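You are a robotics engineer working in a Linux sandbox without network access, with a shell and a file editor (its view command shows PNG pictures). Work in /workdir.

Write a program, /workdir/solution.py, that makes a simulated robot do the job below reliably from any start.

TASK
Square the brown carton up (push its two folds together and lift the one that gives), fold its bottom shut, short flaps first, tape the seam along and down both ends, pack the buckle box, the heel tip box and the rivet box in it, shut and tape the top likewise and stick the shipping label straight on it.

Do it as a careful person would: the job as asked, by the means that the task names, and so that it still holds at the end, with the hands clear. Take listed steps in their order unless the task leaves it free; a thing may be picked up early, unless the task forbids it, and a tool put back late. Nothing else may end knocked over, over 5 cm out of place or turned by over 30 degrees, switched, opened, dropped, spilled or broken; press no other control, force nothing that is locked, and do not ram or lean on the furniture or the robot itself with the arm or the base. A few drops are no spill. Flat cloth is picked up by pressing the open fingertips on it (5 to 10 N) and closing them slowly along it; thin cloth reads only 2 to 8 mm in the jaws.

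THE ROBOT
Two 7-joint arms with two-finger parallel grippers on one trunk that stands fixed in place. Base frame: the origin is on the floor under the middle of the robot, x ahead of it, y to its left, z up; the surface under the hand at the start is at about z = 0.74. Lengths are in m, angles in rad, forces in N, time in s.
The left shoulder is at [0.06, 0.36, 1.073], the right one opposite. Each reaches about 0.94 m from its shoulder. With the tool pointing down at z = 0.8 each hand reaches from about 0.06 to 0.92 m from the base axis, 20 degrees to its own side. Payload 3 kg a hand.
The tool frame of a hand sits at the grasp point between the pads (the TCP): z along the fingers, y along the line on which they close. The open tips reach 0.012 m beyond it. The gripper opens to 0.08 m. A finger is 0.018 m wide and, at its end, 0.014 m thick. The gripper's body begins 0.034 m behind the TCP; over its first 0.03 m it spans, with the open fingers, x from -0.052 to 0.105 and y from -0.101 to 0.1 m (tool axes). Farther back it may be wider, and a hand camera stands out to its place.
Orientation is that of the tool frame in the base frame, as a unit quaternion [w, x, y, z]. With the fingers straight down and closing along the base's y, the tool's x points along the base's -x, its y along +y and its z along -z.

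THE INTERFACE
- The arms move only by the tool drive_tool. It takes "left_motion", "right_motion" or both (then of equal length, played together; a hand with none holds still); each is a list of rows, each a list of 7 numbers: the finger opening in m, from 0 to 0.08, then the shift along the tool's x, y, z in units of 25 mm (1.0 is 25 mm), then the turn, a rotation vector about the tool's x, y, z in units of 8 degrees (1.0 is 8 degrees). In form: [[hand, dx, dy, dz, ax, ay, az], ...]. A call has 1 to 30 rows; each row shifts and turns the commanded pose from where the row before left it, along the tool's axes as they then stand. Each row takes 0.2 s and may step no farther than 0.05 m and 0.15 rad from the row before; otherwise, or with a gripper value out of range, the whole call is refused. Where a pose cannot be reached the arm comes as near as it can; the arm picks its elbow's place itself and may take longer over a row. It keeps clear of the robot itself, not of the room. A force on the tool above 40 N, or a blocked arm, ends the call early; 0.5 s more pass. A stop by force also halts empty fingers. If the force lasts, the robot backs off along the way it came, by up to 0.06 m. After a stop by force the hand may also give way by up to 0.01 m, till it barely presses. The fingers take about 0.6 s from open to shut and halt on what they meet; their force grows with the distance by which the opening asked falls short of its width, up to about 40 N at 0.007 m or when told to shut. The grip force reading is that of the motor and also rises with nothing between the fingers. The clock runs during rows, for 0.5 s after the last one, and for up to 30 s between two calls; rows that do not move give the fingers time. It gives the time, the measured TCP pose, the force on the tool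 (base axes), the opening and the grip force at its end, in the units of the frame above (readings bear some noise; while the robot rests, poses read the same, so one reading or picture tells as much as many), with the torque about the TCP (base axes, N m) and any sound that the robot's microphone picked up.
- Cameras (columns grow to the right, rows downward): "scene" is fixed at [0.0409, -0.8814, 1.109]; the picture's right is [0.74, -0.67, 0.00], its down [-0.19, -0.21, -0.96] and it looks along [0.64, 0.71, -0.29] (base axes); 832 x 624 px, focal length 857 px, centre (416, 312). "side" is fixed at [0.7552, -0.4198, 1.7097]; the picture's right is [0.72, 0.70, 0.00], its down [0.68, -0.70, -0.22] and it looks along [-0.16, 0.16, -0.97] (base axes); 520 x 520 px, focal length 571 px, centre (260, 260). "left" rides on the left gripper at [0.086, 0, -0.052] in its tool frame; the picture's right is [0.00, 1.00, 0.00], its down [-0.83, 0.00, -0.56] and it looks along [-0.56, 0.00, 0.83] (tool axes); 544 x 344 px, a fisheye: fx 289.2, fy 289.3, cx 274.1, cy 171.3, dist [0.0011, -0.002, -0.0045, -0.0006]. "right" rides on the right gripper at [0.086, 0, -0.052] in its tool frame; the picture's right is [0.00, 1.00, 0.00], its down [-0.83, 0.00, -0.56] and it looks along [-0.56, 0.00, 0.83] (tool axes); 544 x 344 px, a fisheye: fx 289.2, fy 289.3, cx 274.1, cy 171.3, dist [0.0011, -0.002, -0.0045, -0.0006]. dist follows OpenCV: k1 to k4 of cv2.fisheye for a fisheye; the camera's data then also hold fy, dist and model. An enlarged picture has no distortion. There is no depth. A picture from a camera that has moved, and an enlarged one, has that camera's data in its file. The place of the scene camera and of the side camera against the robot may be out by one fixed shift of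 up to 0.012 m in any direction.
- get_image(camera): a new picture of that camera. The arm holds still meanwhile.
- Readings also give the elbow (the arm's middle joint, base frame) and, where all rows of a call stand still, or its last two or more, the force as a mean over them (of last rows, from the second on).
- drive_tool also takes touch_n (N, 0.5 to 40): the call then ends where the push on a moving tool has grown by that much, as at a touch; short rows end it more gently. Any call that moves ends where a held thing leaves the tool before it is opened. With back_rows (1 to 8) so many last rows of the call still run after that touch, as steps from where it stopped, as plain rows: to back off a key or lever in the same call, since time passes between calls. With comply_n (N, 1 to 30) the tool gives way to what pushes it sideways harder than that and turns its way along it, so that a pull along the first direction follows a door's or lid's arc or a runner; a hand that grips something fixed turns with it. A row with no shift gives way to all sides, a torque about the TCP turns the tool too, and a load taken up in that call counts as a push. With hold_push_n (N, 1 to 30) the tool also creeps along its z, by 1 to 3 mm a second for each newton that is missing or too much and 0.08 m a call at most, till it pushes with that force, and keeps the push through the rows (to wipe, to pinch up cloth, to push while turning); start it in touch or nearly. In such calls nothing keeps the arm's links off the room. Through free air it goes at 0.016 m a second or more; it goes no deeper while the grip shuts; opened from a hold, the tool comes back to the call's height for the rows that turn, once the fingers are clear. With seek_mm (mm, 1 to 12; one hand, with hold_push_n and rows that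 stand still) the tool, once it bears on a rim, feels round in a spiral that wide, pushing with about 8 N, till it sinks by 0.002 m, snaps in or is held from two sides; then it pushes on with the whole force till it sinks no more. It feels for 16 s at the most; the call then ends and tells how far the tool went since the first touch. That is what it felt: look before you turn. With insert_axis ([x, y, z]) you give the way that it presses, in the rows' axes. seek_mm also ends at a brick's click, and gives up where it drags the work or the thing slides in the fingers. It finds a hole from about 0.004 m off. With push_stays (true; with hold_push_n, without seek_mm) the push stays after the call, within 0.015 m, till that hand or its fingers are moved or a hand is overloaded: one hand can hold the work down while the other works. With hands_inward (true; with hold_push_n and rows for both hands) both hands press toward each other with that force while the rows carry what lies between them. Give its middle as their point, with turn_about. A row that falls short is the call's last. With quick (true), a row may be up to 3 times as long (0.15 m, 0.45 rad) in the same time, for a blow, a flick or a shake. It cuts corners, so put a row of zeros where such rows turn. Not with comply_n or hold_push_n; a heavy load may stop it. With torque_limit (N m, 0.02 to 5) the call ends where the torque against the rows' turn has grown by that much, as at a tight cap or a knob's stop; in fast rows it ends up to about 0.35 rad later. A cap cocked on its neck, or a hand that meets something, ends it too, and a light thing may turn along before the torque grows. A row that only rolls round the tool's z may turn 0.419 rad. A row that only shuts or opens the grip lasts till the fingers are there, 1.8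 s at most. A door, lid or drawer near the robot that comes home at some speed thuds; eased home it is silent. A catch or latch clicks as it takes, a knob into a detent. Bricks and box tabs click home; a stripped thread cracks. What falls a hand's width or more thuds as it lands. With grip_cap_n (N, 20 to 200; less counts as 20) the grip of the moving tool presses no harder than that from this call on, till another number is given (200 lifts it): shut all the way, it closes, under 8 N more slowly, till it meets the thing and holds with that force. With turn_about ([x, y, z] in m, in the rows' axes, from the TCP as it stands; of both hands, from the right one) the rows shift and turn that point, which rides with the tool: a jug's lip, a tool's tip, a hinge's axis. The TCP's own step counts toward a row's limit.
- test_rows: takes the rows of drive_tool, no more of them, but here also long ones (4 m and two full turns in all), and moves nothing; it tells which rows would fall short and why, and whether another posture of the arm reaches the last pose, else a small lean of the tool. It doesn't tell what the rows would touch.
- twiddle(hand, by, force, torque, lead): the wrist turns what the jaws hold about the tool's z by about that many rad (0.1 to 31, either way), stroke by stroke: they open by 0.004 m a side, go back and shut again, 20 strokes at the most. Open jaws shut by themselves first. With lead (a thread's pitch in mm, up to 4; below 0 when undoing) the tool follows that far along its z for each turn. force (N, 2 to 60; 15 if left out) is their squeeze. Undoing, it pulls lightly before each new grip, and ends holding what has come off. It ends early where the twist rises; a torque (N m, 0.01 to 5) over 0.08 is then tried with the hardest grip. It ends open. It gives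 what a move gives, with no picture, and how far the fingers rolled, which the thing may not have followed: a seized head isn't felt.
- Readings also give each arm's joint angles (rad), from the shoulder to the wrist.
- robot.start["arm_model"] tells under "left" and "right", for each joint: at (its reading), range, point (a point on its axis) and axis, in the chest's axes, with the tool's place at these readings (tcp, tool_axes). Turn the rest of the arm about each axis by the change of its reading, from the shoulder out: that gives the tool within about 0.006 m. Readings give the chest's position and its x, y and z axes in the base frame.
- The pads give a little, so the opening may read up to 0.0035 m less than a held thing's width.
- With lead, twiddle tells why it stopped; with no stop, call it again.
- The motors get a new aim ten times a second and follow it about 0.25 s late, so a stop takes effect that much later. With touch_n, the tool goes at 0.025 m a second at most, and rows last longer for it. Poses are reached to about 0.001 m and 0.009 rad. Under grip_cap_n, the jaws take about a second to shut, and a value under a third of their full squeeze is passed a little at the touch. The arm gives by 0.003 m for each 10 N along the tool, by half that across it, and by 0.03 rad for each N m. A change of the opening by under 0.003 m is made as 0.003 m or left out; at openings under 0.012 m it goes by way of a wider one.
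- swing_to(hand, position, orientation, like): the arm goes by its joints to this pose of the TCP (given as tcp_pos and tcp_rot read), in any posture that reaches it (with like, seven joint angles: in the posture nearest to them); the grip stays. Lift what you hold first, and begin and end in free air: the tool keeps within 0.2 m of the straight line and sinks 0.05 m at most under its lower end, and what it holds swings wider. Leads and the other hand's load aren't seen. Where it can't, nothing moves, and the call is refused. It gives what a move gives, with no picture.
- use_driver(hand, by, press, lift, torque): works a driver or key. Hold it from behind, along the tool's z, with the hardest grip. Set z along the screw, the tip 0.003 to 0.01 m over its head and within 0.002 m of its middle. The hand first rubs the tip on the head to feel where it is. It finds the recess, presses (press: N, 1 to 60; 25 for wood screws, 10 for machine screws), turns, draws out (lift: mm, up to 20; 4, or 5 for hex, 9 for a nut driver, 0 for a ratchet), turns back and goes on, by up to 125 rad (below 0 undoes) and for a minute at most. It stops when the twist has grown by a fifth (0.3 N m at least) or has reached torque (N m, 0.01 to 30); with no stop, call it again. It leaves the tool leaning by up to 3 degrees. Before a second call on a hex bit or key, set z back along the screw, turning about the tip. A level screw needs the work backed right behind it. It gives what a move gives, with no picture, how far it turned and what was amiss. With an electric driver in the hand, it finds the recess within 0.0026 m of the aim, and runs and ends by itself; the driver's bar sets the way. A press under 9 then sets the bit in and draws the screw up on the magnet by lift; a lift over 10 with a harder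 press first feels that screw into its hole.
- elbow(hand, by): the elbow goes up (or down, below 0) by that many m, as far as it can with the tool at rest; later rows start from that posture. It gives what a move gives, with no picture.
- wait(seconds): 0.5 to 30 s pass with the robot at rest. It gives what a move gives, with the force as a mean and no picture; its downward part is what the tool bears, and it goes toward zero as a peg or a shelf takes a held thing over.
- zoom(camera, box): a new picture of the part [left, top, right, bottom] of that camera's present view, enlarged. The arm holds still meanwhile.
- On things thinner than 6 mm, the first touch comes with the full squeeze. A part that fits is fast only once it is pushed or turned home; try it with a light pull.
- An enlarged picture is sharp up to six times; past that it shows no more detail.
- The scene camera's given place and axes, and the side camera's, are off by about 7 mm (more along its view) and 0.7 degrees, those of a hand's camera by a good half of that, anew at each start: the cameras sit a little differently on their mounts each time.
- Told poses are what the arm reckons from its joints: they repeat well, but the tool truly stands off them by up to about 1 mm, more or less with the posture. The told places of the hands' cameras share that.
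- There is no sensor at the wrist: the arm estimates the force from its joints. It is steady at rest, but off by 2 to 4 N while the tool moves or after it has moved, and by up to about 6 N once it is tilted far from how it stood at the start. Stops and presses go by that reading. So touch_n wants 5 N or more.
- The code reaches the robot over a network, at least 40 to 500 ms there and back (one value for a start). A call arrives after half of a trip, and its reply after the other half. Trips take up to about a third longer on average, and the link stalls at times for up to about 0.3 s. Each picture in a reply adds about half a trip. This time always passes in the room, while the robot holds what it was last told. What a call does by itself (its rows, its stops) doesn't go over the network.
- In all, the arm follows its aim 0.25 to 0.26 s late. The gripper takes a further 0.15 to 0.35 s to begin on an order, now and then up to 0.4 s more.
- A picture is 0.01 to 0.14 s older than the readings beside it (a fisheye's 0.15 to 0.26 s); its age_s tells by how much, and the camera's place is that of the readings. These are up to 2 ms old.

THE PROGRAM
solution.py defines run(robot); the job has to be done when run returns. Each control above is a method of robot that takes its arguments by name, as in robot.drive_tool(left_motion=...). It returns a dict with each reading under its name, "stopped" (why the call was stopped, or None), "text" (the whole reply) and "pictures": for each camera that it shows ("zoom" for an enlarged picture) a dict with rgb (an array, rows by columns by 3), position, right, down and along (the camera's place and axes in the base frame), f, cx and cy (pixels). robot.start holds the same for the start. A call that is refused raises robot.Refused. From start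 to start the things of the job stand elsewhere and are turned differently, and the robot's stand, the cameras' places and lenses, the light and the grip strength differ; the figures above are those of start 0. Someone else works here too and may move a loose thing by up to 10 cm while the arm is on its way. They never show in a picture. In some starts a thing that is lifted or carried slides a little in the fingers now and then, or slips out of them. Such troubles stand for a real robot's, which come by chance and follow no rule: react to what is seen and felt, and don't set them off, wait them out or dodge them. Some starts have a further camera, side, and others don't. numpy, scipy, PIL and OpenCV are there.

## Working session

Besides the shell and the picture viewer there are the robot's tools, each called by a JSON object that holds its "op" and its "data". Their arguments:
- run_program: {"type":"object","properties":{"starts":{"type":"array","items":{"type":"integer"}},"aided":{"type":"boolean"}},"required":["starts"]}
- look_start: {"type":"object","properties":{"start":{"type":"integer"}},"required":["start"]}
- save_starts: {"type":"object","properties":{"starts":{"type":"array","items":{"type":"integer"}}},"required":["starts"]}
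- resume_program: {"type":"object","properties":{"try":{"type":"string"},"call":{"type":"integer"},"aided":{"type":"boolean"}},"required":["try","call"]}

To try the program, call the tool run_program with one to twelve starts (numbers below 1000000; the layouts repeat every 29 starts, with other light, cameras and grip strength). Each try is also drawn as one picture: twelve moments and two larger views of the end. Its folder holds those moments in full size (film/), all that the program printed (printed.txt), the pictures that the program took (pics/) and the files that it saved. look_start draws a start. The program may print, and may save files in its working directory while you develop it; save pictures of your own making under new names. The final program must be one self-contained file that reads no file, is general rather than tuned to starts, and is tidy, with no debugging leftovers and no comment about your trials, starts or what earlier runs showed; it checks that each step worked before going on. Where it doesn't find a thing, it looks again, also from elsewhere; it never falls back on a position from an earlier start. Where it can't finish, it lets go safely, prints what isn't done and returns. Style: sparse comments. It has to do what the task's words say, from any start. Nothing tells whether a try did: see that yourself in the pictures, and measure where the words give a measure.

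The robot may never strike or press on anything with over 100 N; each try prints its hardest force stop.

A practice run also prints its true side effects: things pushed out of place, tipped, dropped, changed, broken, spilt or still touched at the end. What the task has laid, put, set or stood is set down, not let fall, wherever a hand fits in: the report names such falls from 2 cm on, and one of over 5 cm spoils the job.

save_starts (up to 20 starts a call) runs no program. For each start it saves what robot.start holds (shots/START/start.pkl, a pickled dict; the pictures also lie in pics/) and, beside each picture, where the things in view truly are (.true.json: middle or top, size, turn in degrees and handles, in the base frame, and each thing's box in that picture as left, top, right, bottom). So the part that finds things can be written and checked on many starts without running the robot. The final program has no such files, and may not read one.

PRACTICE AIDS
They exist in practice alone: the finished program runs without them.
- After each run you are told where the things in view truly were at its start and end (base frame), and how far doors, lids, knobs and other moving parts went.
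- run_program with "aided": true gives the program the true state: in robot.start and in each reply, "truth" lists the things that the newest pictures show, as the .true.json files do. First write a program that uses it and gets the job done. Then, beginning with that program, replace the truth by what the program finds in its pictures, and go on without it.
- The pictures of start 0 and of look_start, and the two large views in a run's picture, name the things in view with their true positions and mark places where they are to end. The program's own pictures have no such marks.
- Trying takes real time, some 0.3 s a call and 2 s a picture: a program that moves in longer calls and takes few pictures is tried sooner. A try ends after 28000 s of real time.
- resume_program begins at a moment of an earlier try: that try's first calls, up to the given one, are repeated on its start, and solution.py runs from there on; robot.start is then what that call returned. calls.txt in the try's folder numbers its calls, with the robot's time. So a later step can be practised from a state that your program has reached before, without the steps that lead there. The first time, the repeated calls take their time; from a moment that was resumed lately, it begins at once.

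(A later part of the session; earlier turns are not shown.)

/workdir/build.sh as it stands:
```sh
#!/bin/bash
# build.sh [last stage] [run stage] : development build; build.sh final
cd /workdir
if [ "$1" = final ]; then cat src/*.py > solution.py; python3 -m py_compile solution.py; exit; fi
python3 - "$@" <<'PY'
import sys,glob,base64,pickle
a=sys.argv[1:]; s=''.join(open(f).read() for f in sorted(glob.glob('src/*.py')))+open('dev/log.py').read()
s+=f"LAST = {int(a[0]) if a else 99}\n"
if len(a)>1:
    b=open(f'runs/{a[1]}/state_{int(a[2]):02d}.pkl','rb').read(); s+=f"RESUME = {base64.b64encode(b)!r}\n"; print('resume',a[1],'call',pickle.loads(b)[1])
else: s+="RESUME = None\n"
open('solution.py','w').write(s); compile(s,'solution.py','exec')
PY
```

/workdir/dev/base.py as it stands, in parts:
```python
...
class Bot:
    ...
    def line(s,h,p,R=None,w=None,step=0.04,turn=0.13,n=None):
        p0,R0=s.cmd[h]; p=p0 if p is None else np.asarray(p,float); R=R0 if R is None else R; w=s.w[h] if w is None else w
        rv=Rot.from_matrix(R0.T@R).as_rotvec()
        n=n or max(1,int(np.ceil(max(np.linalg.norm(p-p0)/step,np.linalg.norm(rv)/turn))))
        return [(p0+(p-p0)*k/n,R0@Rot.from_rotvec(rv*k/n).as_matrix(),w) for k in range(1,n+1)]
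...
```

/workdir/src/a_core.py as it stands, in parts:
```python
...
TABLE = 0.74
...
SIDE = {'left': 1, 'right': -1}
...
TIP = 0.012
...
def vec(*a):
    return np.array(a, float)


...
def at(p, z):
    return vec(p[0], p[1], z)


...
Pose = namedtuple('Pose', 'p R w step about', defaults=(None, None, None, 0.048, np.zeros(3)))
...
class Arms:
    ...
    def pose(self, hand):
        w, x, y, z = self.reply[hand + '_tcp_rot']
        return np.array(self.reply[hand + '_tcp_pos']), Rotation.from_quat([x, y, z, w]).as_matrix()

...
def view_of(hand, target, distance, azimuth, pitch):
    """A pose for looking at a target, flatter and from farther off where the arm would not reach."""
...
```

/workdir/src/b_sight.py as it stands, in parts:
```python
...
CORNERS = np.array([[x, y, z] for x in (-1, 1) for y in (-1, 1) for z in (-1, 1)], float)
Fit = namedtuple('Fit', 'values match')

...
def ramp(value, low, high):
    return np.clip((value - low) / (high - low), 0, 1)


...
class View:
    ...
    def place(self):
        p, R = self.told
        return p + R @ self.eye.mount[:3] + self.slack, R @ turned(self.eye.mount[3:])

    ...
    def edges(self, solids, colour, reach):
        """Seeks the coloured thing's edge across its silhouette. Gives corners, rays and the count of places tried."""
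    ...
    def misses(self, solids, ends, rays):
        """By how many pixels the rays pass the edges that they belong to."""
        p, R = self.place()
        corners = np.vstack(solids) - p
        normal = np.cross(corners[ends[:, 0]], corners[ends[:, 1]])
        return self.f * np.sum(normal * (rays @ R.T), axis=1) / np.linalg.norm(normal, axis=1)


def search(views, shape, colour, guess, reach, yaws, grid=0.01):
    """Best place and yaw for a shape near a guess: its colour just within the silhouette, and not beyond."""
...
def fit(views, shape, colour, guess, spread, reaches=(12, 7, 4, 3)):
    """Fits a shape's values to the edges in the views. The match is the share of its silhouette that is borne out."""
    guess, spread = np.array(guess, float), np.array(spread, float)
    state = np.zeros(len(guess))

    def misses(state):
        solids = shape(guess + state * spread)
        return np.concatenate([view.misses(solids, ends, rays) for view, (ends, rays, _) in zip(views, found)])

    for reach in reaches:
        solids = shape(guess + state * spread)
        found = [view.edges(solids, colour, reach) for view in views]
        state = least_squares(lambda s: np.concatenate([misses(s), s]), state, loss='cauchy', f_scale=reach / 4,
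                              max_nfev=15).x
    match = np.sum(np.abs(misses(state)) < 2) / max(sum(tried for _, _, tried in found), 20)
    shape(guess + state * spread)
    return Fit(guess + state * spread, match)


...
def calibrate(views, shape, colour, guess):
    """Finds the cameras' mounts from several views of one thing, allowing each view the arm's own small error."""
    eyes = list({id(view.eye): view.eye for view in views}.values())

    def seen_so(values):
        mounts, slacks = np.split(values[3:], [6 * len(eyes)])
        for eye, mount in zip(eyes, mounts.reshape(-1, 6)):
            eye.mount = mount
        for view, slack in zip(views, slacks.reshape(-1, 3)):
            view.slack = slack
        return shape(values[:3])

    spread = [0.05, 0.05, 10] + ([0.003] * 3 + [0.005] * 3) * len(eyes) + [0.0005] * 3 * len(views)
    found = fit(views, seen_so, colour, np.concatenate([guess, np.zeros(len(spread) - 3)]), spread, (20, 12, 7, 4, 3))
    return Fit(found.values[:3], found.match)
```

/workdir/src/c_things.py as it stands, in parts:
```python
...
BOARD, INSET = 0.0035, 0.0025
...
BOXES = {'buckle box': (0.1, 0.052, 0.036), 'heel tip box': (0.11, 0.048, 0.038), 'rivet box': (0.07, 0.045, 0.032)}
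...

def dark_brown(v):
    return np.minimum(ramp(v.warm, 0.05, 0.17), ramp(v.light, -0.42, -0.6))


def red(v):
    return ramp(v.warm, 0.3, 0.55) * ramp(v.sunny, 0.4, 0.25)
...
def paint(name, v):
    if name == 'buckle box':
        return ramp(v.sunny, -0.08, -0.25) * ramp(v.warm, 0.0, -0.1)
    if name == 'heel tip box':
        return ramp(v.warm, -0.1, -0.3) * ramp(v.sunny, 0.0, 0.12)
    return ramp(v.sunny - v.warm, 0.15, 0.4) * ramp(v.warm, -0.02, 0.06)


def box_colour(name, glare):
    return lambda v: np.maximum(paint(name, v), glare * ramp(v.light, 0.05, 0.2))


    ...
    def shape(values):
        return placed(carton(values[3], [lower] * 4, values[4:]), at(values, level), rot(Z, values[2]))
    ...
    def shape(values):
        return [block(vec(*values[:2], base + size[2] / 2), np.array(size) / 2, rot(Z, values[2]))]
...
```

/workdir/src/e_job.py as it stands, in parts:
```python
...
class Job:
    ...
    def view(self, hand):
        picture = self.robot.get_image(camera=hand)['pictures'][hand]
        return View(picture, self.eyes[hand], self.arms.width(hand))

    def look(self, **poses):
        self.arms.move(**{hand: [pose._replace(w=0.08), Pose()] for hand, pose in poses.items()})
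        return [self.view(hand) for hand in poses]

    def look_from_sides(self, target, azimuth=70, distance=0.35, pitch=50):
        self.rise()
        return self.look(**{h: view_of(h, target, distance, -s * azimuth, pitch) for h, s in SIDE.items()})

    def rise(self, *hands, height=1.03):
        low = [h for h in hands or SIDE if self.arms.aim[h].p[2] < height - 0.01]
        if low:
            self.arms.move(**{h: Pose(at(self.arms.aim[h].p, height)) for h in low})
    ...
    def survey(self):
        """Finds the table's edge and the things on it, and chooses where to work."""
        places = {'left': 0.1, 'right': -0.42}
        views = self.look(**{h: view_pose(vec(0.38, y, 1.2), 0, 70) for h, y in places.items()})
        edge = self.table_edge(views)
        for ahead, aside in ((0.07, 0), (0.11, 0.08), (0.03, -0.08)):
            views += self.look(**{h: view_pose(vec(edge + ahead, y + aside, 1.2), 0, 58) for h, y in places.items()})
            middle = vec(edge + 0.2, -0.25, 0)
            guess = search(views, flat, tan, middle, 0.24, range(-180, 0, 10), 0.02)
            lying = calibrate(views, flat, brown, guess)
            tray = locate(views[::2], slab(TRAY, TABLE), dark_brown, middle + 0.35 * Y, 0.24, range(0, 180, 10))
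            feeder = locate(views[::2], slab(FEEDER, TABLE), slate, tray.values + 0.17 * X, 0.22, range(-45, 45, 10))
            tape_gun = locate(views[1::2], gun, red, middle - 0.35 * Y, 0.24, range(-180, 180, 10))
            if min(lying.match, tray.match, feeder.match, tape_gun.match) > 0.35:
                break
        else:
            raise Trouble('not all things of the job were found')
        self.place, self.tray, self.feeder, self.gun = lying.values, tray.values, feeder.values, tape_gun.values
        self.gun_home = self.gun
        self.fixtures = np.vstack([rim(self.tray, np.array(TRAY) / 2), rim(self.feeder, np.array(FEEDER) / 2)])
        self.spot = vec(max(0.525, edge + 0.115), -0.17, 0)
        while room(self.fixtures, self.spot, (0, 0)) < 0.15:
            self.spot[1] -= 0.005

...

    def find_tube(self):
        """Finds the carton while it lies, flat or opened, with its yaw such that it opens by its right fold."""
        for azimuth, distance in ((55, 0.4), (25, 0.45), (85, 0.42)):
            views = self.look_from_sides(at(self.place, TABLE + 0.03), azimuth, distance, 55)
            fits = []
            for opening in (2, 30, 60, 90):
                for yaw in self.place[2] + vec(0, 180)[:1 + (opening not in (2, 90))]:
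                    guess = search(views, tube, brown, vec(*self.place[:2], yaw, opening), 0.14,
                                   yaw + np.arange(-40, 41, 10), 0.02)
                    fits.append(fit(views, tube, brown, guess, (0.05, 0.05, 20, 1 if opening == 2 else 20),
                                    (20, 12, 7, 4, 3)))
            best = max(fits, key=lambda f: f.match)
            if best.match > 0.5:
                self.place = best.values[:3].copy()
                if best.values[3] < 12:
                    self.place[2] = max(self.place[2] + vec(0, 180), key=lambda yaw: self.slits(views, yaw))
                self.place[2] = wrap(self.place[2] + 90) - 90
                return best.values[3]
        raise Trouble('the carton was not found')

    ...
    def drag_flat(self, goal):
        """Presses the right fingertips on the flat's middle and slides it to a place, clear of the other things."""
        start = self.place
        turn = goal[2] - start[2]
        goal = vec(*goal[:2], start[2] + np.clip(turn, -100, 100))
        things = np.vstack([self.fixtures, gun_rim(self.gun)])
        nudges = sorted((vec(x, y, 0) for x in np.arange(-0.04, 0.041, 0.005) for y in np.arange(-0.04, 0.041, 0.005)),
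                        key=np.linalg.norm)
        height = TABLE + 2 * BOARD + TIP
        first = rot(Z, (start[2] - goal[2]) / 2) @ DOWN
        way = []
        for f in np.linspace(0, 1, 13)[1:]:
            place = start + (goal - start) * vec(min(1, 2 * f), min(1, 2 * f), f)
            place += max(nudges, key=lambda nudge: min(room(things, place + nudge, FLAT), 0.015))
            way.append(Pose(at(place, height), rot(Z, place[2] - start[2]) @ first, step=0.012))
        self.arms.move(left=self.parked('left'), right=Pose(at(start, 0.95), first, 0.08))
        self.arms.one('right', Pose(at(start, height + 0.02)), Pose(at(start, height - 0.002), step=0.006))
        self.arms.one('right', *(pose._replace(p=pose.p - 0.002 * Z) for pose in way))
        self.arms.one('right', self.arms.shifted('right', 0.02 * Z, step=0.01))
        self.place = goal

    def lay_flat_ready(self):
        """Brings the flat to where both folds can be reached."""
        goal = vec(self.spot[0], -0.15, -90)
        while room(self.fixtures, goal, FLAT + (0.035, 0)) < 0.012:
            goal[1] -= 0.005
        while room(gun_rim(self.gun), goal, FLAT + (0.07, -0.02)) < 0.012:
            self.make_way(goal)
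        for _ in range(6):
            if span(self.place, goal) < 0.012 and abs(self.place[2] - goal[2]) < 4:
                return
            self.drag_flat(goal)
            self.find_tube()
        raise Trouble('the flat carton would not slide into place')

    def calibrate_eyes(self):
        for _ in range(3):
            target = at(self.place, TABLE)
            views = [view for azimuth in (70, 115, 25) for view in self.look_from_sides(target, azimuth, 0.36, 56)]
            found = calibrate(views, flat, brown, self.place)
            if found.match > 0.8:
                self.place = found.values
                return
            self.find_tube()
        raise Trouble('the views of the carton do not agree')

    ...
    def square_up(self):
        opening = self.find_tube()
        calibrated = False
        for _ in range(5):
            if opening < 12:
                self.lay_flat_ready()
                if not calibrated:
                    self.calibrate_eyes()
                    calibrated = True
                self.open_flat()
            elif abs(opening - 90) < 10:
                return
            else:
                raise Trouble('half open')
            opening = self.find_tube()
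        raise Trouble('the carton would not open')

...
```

{"op": "run_program", "data": {"starts": [7], "aided": true}}

```text
start 7: the program ran to its end; ended at 36 s after 26 calls; force stops 1, the hardest at 49 N; side effects: none; picture: runs/047_start7/film.png
truly, at the start (base frame, m): brown carton middle [0.536, -0.047, 0.742], turned -70.0 degrees; buckle box middle [0.615, 0.273, 0.766], turned -90.0 degrees; brown carton inside top [0.496, -0.062, 0.818], turned -70.0 degrees; heel tip box middle [0.527, 0.274, 0.767], turned -90.0 degrees; rivet box middle [0.443, 0.274, 0.764], turned -90.0 degrees; shipping label middle [0.705, 0.144, 0.815], turned -83.0 degrees; brown carton back wall middle [0.587, -0.188, 0.751], turned to 178.0 degrees (shut 90.0, open 0.0); brown carton right wall middle [0.597, -0.217, 0.744], turned to 2.0 degrees (shut 90.0, open 0.0); brown carton back top flap middle [0.668, -0.159, 0.751], turned to 0.0 degrees (shut 90.0, open 0.0); brown carton back bottom flap middle [0.506, -0.218, 0.751], turned to 0.0 degrees (shut 90.0, open 0.0); brown carton right top flap middle [0.675, -0.188, 0.744], turned to -0.0 degrees (shut 90.0, open 0.0); brown carton right bottom flap middle [0.52, -0.245, 0.744], turned to -0.0 degrees (shut 90.0, open 0.0); brown carton front top flap middle [0.617, -0.018, 0.742], turned to 0.0 degrees (shut 90.0, open 0.0); brown carton left wall middle [0.526, -0.019, 0.748], turned to 2.0 degrees (shut 90.0, open 0.0); brown carton front bottom flap middle [0.455, -0.077, 0.742], turned to 0.0 degrees (shut 90.0, open 0.0); order board middle [0.53, 0.284, 0.744], turned 180.0 degrees
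truly, at the end (base frame, m): buckle box middle [0.615, 0.273, 0.766], turned -90.0 degrees; brown carton inside top [0.479, -0.079, 0.818], turned -88.0 degrees; heel tip box middle [0.527, 0.274, 0.767], turned -90.0 degrees; rivet box middle [0.443, 0.274, 0.764], turned -90.0 degrees; shipping label middle [0.705, 0.144, 0.815], turned -83.0 degrees; brown carton back bottom flap middle [0.44, -0.231, 0.751], turned to 0.0 degrees (shut 90.0, open 0.0); brown carton left bottom flap middle [0.437, -0.051, 0.748], turned to 0.0 degrees (shut 90.0, open 0.0); brown carton back wall middle [0.526, -0.227, 0.751], turned to 178.0 degrees (shut 90.0, open 0.0); brown carton left wall middle [0.519, -0.047, 0.748], turned to 2.0 degrees (shut 90.0, open 0.0); brown carton right bottom flap middle [0.445, -0.261, 0.744], turned to -0.0 degrees (shut 90.0, open 0.0); brown carton front bottom flap middle [0.434, -0.081, 0.742], turned to 0.0 degrees (shut 90.0, open 0.0); brown carton right wall middle [0.527, -0.258, 0.744], turned to 2.0 degrees (shut 90.0, open 0.0); brown carton left top flap middle [0.602, -0.044, 0.748], turned to 0.0 degrees (shut 90.0, open 0.0); brown carton back top flap middle [0.613, -0.224, 0.751], turned to 0.0 degrees (shut 90.0, open 0.0); brown carton front top flap middle [0.607, -0.074, 0.742], turned to 0.0 degrees (shut 90.0, open 0.0); brown carton right top flap middle [0.61, -0.254, 0.744], turned to -0.0 degrees (shut 90.0, open 0.0)
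truly, parts that move: brown carton back wall turns from 90 (shut) to 0 (open) degrees: 178 at the start, 178 to 178 on the way, 178 at the end; brown carton right wall turns from 90 (shut) to 0 (open) degrees: 2 at the start, 2 to 2 on the way, 2 at the end; brown carton back top flap turns from 90 (shut) to 0 (open) degrees: 0 at the start, 0 to 0 on the way, 0 at the end; brown carton back bottom flap turns from 90 (shut) to 0 (open) degrees: 0 at the start, 0 to 0 on the way, 0 at the end; brown carton right top flap turns from 90 (shut) to 0 (open) degrees: -0 at the start, -0 to -0 on the way, -0 at the end; brown carton right bottom flap turns from 90 (shut) to 0 (open) degrees: -0 at the start, -0 to -0 on the way, -0 at the end; brown carton front top flap turns from 90 (shut) to 0 (open) degrees: 0 at the start, 0 to 0 on the way, 0 at the end; brown carton left wall turns from 90 (shut) to 0 (open) degrees: 2 at the start, 2 to 2 on the way, 2 at the end
FAILED 1 square_up: Trouble('stopped in row 11 (right hand): the force on the tool passed its limit at 49 N (the readings are from after the stop) (hand on the other arm); the commanded pose is now the measured one') at square_up:827 calibrate_eyes:763 look_from_sides:648 look:643 move:159 play:184
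```

```bash
cd /workdir; cat runs/047_start7/trace.txt | cut -c1-190
```

```text
== 0 survey after call 0
1 2s survey:661 drive L(0.451 0.100 1.129) F(-2 0 -1) w80.0 R(0.451 -0.420 1.128) F(-0 1 -1) w80.0 C(0.536 -0.047 0.742) y-70 t0 w2 B:0,-0,0,0 T:0,,0,
2 0s survey:661 get_i
3 0s survey:661 get_i
4 4s survey:664 drive L(0.498 0.100 1.145) F(-2 0 -0) w80.0 R(0.498 -0.419 1.145) F(-0 1 0) w80.0 w2 B:0,-0,0,0 T:0,,0,
5 0s survey:664 get_i
6 0s survey:664 get_i
   calibrate survey (0.5592 -0.1129) (-70.1) m1.00 (-0.5 0.9 -0.5 -0.4 0.3 -0.2) (9.2 0.1 2.5 3.2 -1.2 -4.4)
   fit survey (0.4821 0.2884) (179.5) m0.62
   fit survey (0.7401 0.1515) (6.5) m0.78
   fit survey (0.5269 -0.4951) (-3.7) m0.89
== 1 square_up after call 6
7 9s find_tube:700 drive L(0.477 0.004 1.048) F(0 0 -0) w80.0 R(0.477 -0.229 1.047) F(1 -1 0) w80.0 w2 B:0,-0,0,0 T:0,-0,0,0
8 0s find_tube:700 get_i
9 0s find_tube:700 get_i
   fit find_tube (0.5630 -0.1127) (-70.0 2.5) m0.72
   fit find_tube (0.5630 -0.1128) (-70.0 2.5) m0.72
   fit find_tube (0.5617 -0.1134) (109.8 -0.3) m0.68
   fit find_tube (0.5630 -0.1427) (-69.9 72.6) m0.24
   fit find_tube (0.5285 -0.0491) (110.2 77.5) m0.28
   fit find_tube (0.5762 -0.1710) (-70.1 94.6) m0.21
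10 13s drag_flat:740 drive L(0.475 0.160 1.080) F(-2 -1 -1) w80.0 R(0.564 -0.112 0.951) F(-1 0 0) w80.0 C(0.536 -0.047 0.742) y-70 t0 w2 B:0,,0,0 T:0,-0,0,0
11 16s drag_flat:741 drive R(0.564 -0.112 0.764) F(-7 -4 16) w80.0 C(0.536 -0.047 0.742) y-70 t0 w2 B:0,,0,0 T:0,-0,0,0
12 19s drag_flat:742 drive R(0.528 -0.148 0.764) F(3 -0 15) w80.0 C(0.522 -0.077 0.742) y-88 t0 w2 B:0,,0,0 T:0,-0,0,0
13 20s drag_flat:743 drive R(0.525 -0.150 0.777) F(0 -1 -1) w80.0 C(0.521 -0.078 0.742) y-88 t0 w2 B:0,,0,0 T:0,-0,0,0
14 22s rise:653 drive R(0.525 -0.150 1.030) F(0 -1 -2) w80.0 C(0.521 -0.078 0.742) y-88 t0 w2 B:0,,0,0 T:0,-0,0,0
15 25s find_tube:700 drive L(0.443 -0.033 1.047) F(-1 1 -2) w80.0 R(0.444 -0.267 1.047) F(2 -0 1) w80.0 C(0.521 -0.078 0.742) y-88 t0 w2 B:0,-0,0,0 T:0,-0,,0
16 0s find_tube:700 get_i
17 0s find_tube:700 get_i
   fit find_tube (0.5253 -0.1493) (-88.0 2.3) m0.73
   fit find_tube (0.5253 -0.1493) (-88.0 2.4) m0.73
   fit find_tube (0.5248 -0.1494) (92.0 -0.6) m0.65
   fit find_tube (0.5147 -0.1961) (-88.9 69.7) m0.30
   fit find_tube (0.5229 -0.0899) (92.1 77.3) m0.41
   fit find_tube (0.5229 -0.0900) (-87.9 102.7) m0.41
18 28s calibrate_eyes:763 drive L(0.485 -0.040 0.987) F(-1 0 -1) w80.0 R(0.486 -0.257 0.986) F(-1 -2 1) w80.0 w2 B:0,-0,0,0 T:0,-0,0,0
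19 0s calibrate_eyes:763 get_i
20 0s calibrate_eyes:763 get_i
21 29s rise:653 drive L(0.487 -0.041 1.030) F(-0 0 -1) w80.0 R(0.486 -0.257 1.031) F(0 -1 -1) w80.0 C(0.521 -0.078 0.742) y-88 t0 w2 B:0,-0,0,0 T:0,-0,,0
22 31s calibrate_eyes:763 drive L(0.574 -0.044 0.986) F(-3 -0 -1) w80.0 R(0.574 -0.254 0.986) F(-3 -0 1) w80.0 C(0.521 -0.078 0.742) y-88 t0 w2 B:0,-0,,0 T:0,-0,0,0
23 0s calibrate_eyes:763 get_i
24 0s calibrate_eyes:763 get_i
25 32s rise:653 drive L(0.575 -0.045 1.029) F(-1 -0 -1) w80.0 R(0.574 -0.253 1.030) F(-0 -2 1) w80.0 w2 B:0,-0,0,0 T:0,-0,0,0
26 36s calibrate_eyes:763 drive L(0.466 -0.075 0.995) F(-0 0 -2) w80.0 R(0.462 -0.222 0.995) F(-1 -1 2) w80.0 w2 B:0,-0,0,0 T:0,-0,0,0 STOP stopped in row 11 (right hand): the force on the t
FAILED 1 square_up: Trouble('stopped in row 11 (right hand): the force on the tool passed its limit at 49 N (the readings are from after the stop) (hand on the other arm); the commanded pose
```

```bash
cd /workdir && python3 - <<'EOF'
s=open('src/b_sight.py').read()
s=s.replace("""    for reach in reaches:
        solids = shape(guess + state * spread)
        found = [view.edges(solids, colour, reach) for view in views]
        state = least_squares(lambda s: np.concatenate([misses(s), s]), state, loss='cauchy', f_scale=reach / 4,
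                              max_nfev=15).x
    match = np.sum(np.abs(misses(state)) < 2) / max(sum(tried for _, _, tried in found), 20)
    shape(guess + state * spread)
""","""    def costs(state):
        off = misses(state) * 4 / reach
        return np.concatenate([np.sign(off) * np.sqrt(np.log1p(off ** 2)), state])

    for reach in reaches:
        solids = shape(guess + state * spread)
        found = [view.edges(solids, colour, reach) for view in views]
        state = least_squares(costs, state, max_nfev=12).x
    match = np.sum(np.abs(misses(state)) < 2) / max(sum(tried for _, _, tried in found), 20)
""")
open('src/b_sight.py','w').write(s)
s=open('src/c_things.py').read()
s=s.replace('''def dark_brown(v):
    return np.minimum(ramp(v.warm, 0.05, 0.17), ramp(v.light, -0.42, -0.6))


''','')
s=s.replace("def box_colour(","""def tray_colour(v):
    dark_brown = np.minimum(ramp(v.warm, 0.05, 0.17), ramp(v.light, -0.42, -0.6))
    return np.max([dark_brown] + [0.7 * paint(name, v) for name in BOXES], axis=0)


def box_colour(""")
open('src/c_things.py','w').write(s)
s=open('src/a_core.py').read()
s+='''def kept_aside(hand, pose, y):
    """The pose shifted, if need be, so that the hand and wrist stay on their own side of a line."""
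    tips = np.array([[x, side, z] for x, side, z in ((0, 0.105, -0.035), (0, 0.105, -0.11), (0.06, 0.06, -0.22))])
    points = pose.p + np.vstack([tips * (a, b, 1) for a in (-1, 1) for b in (-1, 1)]) @ pose.R.T
    return pose._replace(p=pose.p + Y * SIDE[hand] * max(0, 0.035 - np.min((points[:, 1] - y) * SIDE[hand])))


'''
open('src/a_core.py','w').write(s)
s=open('src/e_job.py').read()
s=s.replace("""        self.rise()
        return self.look(**{h: view_of(h, target, distance, -s * azimuth, pitch) for h, s in SIDE.items()})

    def rise(self, *hands, height=1.03):
        low = [h for h in hands or SIDE if self.arms.aim[h].p[2] < height - 0.01]
""","""        self.rise(max(0.96, target[2] + 0.16))
        return self.look(**{hand: kept_aside(hand, view_of(hand, target, distance, -side * azimuth, pitch), target[1])
                            for hand, side in SIDE.items()})

    def rise(self, height, *hands):
        low = [h for h in hands or SIDE if self.arms.aim[h].p[2] < height - 0.01]
""")
s=s.replace("dark_brown, middle","tray_colour, middle")
s=s.replace('''    def find_tube(self):''','''    def find_tube(self, expected):''')
s=s.replace("""            for opening in (2, 30, 60, 90):
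                for yaw in self.place[2] + vec(0, 180)[:1 + (opening not in (2, 90))]:
                    guess = search(views, tube, brown, vec(*self.place[:2], yaw, opening), 0.14,
                                   yaw + np.arange(-40, 41, 10), 0.02)
                    fits.append(fit(views, tube, brown, guess, (0.05, 0.05, 20, 1 if opening == 2 else 20),
                                    (20, 12, 7, 4, 3)))
""","""            for opening in sorted((2, 30, 60, 90, 120), key=lambda angle: abs(angle - expected)):
                guess = search(views, tube, brown, vec(*self.place, opening), 0.14,
                               self.place[2] + np.arange(-40, 41, 10), 0.02)
                fits.append(fit(views, tube, brown, guess, (0.05, 0.05, 20, 1 if opening == 2 else 20), WIDE))
                if fits[-1].match > 0.8:
                    break
""").replace("(20, 12, 7, 4, 3)","WIDE")
s=s.replace("""            self.drag_flat(goal)
            self.find_tube()""","""            self.drag_flat(goal)
            self.find_tube(0)""").replace("""                return
            self.find_tube()
""","""                return
            self.find_tube(0)
""").replace("""        opening = self.find_tube()
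        calibrated""","""        opening = self.find_tube(0)
        calibrated""").replace("self.find_tube()","self.find_tube(90)")
s=s.replace("height = TABLE + 2 * BOARD + TIP\n","height = TABLE + 0.008 + TIP\n").replace("Pose(at(start, height - 0.002), step=0.006)","Pose(at(start, height), step=0.006)").replace("*(pose._replace(p=pose.p - 0.002 * Z) for pose in way))","*way)")
s=s.replace("for azimuth in (70, 115, 25)","for azimuth in (25, 115, 70)")
open('src/e_job.py','w').write(s)
s=open('src/b_sight.py').read()
s=s.replace("(20, 12, 7, 4, 3)","WIDE").replace("Fit = namedtuple","WIDE = (20, 12, 7, 4, 3)\nFit = namedtuple")
open('src/b_sight.py','w').write(s)
EOF
sed -i 's/if r.get(.stopped.): line += . STOP . + r\[.stopped.\]\[:110\]/if r.get("stopped"): line += " STOP " + r["stopped"].replace("stopped in row", "row").replace("the force on the tool passed its limit at", "").replace("(the readings are from after the stop)", "")[:70]/; s/            TRACE.write(line + .\\n.)/            if name != "get_image": TRACE.write(line + "\\n")/' dev/log.py
cat > tools/t.sh <<'EOF'
#!/bin/bash
# t.sh run [from stage] : trace without the fits
R=$(ls -d /workdir/runs/$1* | head -1)
awk -v k="${2:-0}" '/^== /{on=($2>=k)} on' $R/trace.txt | grep -v "${X:-zzzz}" | sed 's/ drive//; s/(0\./(./g; s/ 0\./ ./g; s/-0\./-./g; s/-0\([ ,)]\)/0\1/g' | cut -c1-${W:-170}
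EOF
chmod +x tools/t.sh; ./build.sh
```

```text
(no output)
```

{"op": "run_program", "data": {"starts": [7], "aided": true}}

```text
start 7: the program ran to its end; ended at 76 s after 38 calls; force stops 0; side effects: none; picture: runs/048_start7/film.png
truly, at the start (base frame, m): brown carton middle [0.536, -0.047, 0.742], turned -70.0 degrees; buckle box middle [0.615, 0.273, 0.766], turned -90.0 degrees; brown carton inside top [0.496, -0.062, 0.818], turned -70.0 degrees; heel tip box middle [0.527, 0.274, 0.767], turned -90.0 degrees; rivet box middle [0.443, 0.274, 0.764], turned -90.0 degrees; shipping label middle [0.705, 0.144, 0.815], turned -83.0 degrees; brown carton back wall middle [0.587, -0.188, 0.751], turned to 178.0 degrees (shut 90.0, open 0.0); brown carton right wall middle [0.597, -0.217, 0.744], turned to 2.0 degrees (shut 90.0, open 0.0); brown carton back top flap middle [0.668, -0.159, 0.751], turned to 0.0 degrees (shut 90.0, open 0.0); brown carton back bottom flap middle [0.506, -0.218, 0.751], turned to 0.0 degrees (shut 90.0, open 0.0); brown carton right top flap middle [0.675, -0.188, 0.744], turned to -0.0 degrees (shut 90.0, open 0.0); brown carton right bottom flap middle [0.52, -0.245, 0.744], turned to -0.0 degrees (shut 90.0, open 0.0); brown carton front top flap middle [0.617, -0.018, 0.742], turned to 0.0 degrees (shut 90.0, open 0.0); brown carton left wall middle [0.526, -0.019, 0.748], turned to 2.0 degrees (shut 90.0, open 0.0); brown carton front bottom flap middle [0.455, -0.077, 0.742], turned to 0.0 degrees (shut 90.0, open 0.0); order board middle [0.53, 0.284, 0.744], turned 180.0 degrees
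truly, at the end (base frame, m): brown carton middle [0.524, -0.117, 0.742], turned -86.0 degrees; buckle box middle [0.615, 0.273, 0.766], turned -90.0 degrees; brown carton inside top [0.482, -0.12, 0.818], turned -86.0 degrees; heel tip box middle [0.527, 0.274, 0.767], turned -90.0 degrees; rivet box middle [0.443, 0.274, 0.764], turned -90.0 degrees; shipping label middle [0.705, 0.144, 0.815], turned -83.0 degrees; brown carton back bottom flap middle [0.446, -0.254, 0.817], turned to 0.0 degrees (shut 90.0, open 0.0); brown carton back wall middle [0.533, -0.249, 0.817], turned to 151.5 degrees (shut 90.0, open 0.0); brown carton left bottom flap middle [0.439, -0.083, 0.781], turned to 0.0 degrees (shut 90.0, open 0.0); brown carton right bottom flap middle [0.453, -0.294, 0.778], turned to -0.0 degrees (shut 90.0, open 0.0); brown carton left wall middle [0.521, -0.077, 0.781], turned to 28.5 degrees (shut 90.0, open 0.0); brown carton right wall middle [0.535, -0.289, 0.778], turned to 28.5 degrees (shut 90.0, open 0.0); brown carton back top flap middle [0.619, -0.243, 0.817], turned to 0.0 degrees (shut 90.0, open 0.0); brown carton left top flap middle [0.604, -0.072, 0.781], turned to 0.0 degrees (shut 90.0, open 0.0); brown carton front bottom flap middle [0.438, -0.123, 0.742], turned to 0.0 degrees (shut 90.0, open 0.0); brown carton right top flap middle [0.618, -0.283, 0.778], turned to -0.0 degrees (shut 90.0, open 0.0)
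truly, parts that move: brown carton back wall turns from 90 (shut) to 0 (open) degrees: 178 at the start, 95.9 to 178 on the way, 151.5 at the end; brown carton right wall turns from 90 (shut) to 0 (open) degrees: 2 at the start, 2 to 84.1 on the way, 28.5 at the end; brown carton back top flap turns from 90 (shut) to 0 (open) degrees: 0 at the start, 0 to 0 on the way, 0 at the end; brown carton back bottom flap turns from 90 (shut) to 0 (open) degrees: 0 at the start, 0 to 0 on the way, 0 at the end; brown carton right top flap turns from 90 (shut) to 0 (open) degrees: -0 at the start, -0 to -0 on the way, -0 at the end; brown carton right bottom flap turns from 90 (shut) to 0 (open) degrees: -0 at the start, -0 to -0 on the way, -0 at the end; brown carton front top flap turns from 90 (shut) to 0 (open) degrees: 0 at the start, 0 to 0.1 on the way, 0.1 at the end; brown carton left wall turns from 90 (shut) to 0 (open) degrees: 2 at the start, 2 to 84.1 on the way, 28.5 at the end
FAILED 1 square_up: Trouble('half open') at square_up:845
```

```bash
cd /workdir; X=rise: tools/t.sh 048
```

```text
== 0 survey after call 0
1 2s survey:673 L(.451 .099 1.129) F(-2 0 -2) w80.0 R(.450 -.420 1.128) F(0 2 -1) w80.0 C(.536 -.047 .742) y-70 t0 w2 B:0,0,0,0 T:0,,0,
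4 4s survey:676 L(.498 .100 1.146) F(-2 0 -1) w80.0 R(.498 -.420 1.145) F(0 0 0) w80.0 w2 B:0,0,0,0 T:0,,0,
   calibrate survey (.5599 -.1172) (-70.1) m1.00 (-4.3 1.9 -.1 -.1 -.7 -.1) (4.4 .3 2.9 2.6 -.2 -3.8)
   fit survey (.5292 .2836) (179.5) m0.79
   fit survey (.7528 .1485) (6.5) m0.73
   fit survey (.5273 -.4993) (-3.7) m0.90
== 1 square_up after call 6
7 9s find_tube:712 L(.478 -.000 1.047) F(0 0 -1) w80.0 R(.478 -.234 1.047) F(0 0 0) w80.0 w2 B:0,0,0,0 T:0,0,0,0
   fit find_tube (.5595 -.1168) (-70.3 1.9) m0.96
10 11s drag_flat:752 L(.475 .160 1.080) F(0 -2 -2) w80.0 R(.560 -.117 .950) F(-1 0 0) w80.0 C(.536 -.047 .742) y-70 t0 w2 B:0,0,0,0 T:0,,0,0
11 14s drag_flat:753 R(.560 -.117 .764) F(-4 -2 12) w80.0 C(.536 -.047 .742) y-70 t0 w2 B:0,0,0,0 T:0,,0,0
12 17s drag_flat:754 R(.527 -.149 .765) F(2 0 11) w80.0 C(.523 -.075 .742) y-86 t0 w2 B:0,0,0,0 T:0,,0,0
13 18s drag_flat:755 R(.525 -.150 .780) F(1 -2 -2) w80.0 C(.523 -.076 .742) y-86 t0 w2 B:0,0,0,0 T:0,,0,0
15 22s find_tube:712 L(.443 -.033 1.048) F(-2 0 -1) w80.0 R(.443 -.267 1.047) F(0 -1 0) w80.0 C(.523 -.076 .742) y-86 t0 w2 B:0,0,0,0 T:0,0,,0
   fit find_tube (.5261 -.1504) (-86.7 2.4) m0.84
18 24s calibrate_eyes:775 L(.422 -.020 .986) F(-2 -1 -1) w80.0 R(.422 -.281 .987) F(-2 0 0) w80.0 w2 B:0,0,0,0 T:0,0,0,0
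21 27s calibrate_eyes:775 L(.575 -.035 .987) F(-3 0 -1) w80.0 R(.575 -.265 .987) F(-2 -1 1) w80.0 w2 B:0,0,0,0 T:0,0,0,0
24 30s calibrate_eyes:775 L(.486 -.037 .987) F(0 -1 -2) w80.0 R(.487 -.262 .987) F(0 -1 0) w80.0 C(.523 -.076 .742) y-86 t0 w2 B:0,0,0,0 T:0,0,,0
   calibrate calibrate_eyes (.5276 -.1517) (-86.5) m1.00 (-1.8 4.2 1.9 2.9 -5.4 -1.1) (-.4 3.6 3.3 5.9 -.6 -.9)
27 37s open_flat:795 L(.515 .046 .754) F(-3 0 0) w40.0 R(.540 -.351 .757) F(0 0 2) w40.0 C(.523 -.076 .742) y-86 t0 w2 B:0,0,0, T:0,0,0,
28 43s open_flat:809 L(.517 .031 .753) F(-2 14 0) w40.0 R(.540 -.340 .806) F(0 -12 2) w40.0 C(.524 -.084 .742) y-86 t0 w21 B:0,0,0, T:0,0,0,0
29 49s open_flat:812 L(.522 -.058 .757) F(0 5 -3) w40.0 R(.538 -.316 .901) F(-1 -4 7) w40.0 C(.529 -.177 .747) y-87 t3 w84 B:0,0,,0 T:0,0,0,0
30 50s open_flat:814 L(.521 -.047 .767) F(-1 0 -1) w40.0 R(.538 -.316 .901) F(-1 -4 6) w40.0 C(.528 -.174 .742) y-86 t0 w80 B:0,0,,0 T:0,0,0,0
31 52s open_flat:815 L(.514 .072 .967) F(0 1 -1) w40.0 C(.524 -.117 .742) y-86 t0 w28 B:0,0,,0 T:0,0,,0
32 57s overfold:827 R(.531 -.191 .862) F(1 -1 1) w40.0 C(.524 -.117 .742) y-86 t0 w28 B:0,0,,0 T:0,0,0,0
33 65s overfold:828 wait L(.514 .072 .967) F(-1 2 -1) w40.0 R(.531 -.191 .862) F(1 -1 1) w40.0 C(.524 -.117 .742) y-86 t0 w28 B:0,0,,0 T:0,0,0,0
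34 70s overfold:829 R(.539 -.332 .903) F(0 -1 1) w40.0 C(.524 -.117 .742) y-86 t0 w28 B:0,0,,0 T:0,0,,0
35 71s overfold:830 R(.540 -.362 .953) F(0 0 0) w40.0 C(.524 -.117 .742) y-86 t0 w28 B:0,0,,0 T:0,0,,0
36 76s find_tube:712 L(.447 -.059 1.048) F(-1 0 -2) w80.0 R(.448 -.293 1.048) F(0 0 -1) w80.0 C(.524 -.117 .742) y-86 t0 w28 B:0,0,0,0 T:0,0,,0
   fit find_tube (.5378 -.2752) (-83.7 119.3) m0.29
   fit find_tube (.5301 -.2123) (-87.0 62.3) m0.47
   fit find_tube (.5332 -.2109) (-85.3 120.3) m0.33
   fit find_tube (.5289 -.1835) (-86.3 28.6) m0.97
FAILED 1 square_up: Trouble('half open') at square_up:845
```

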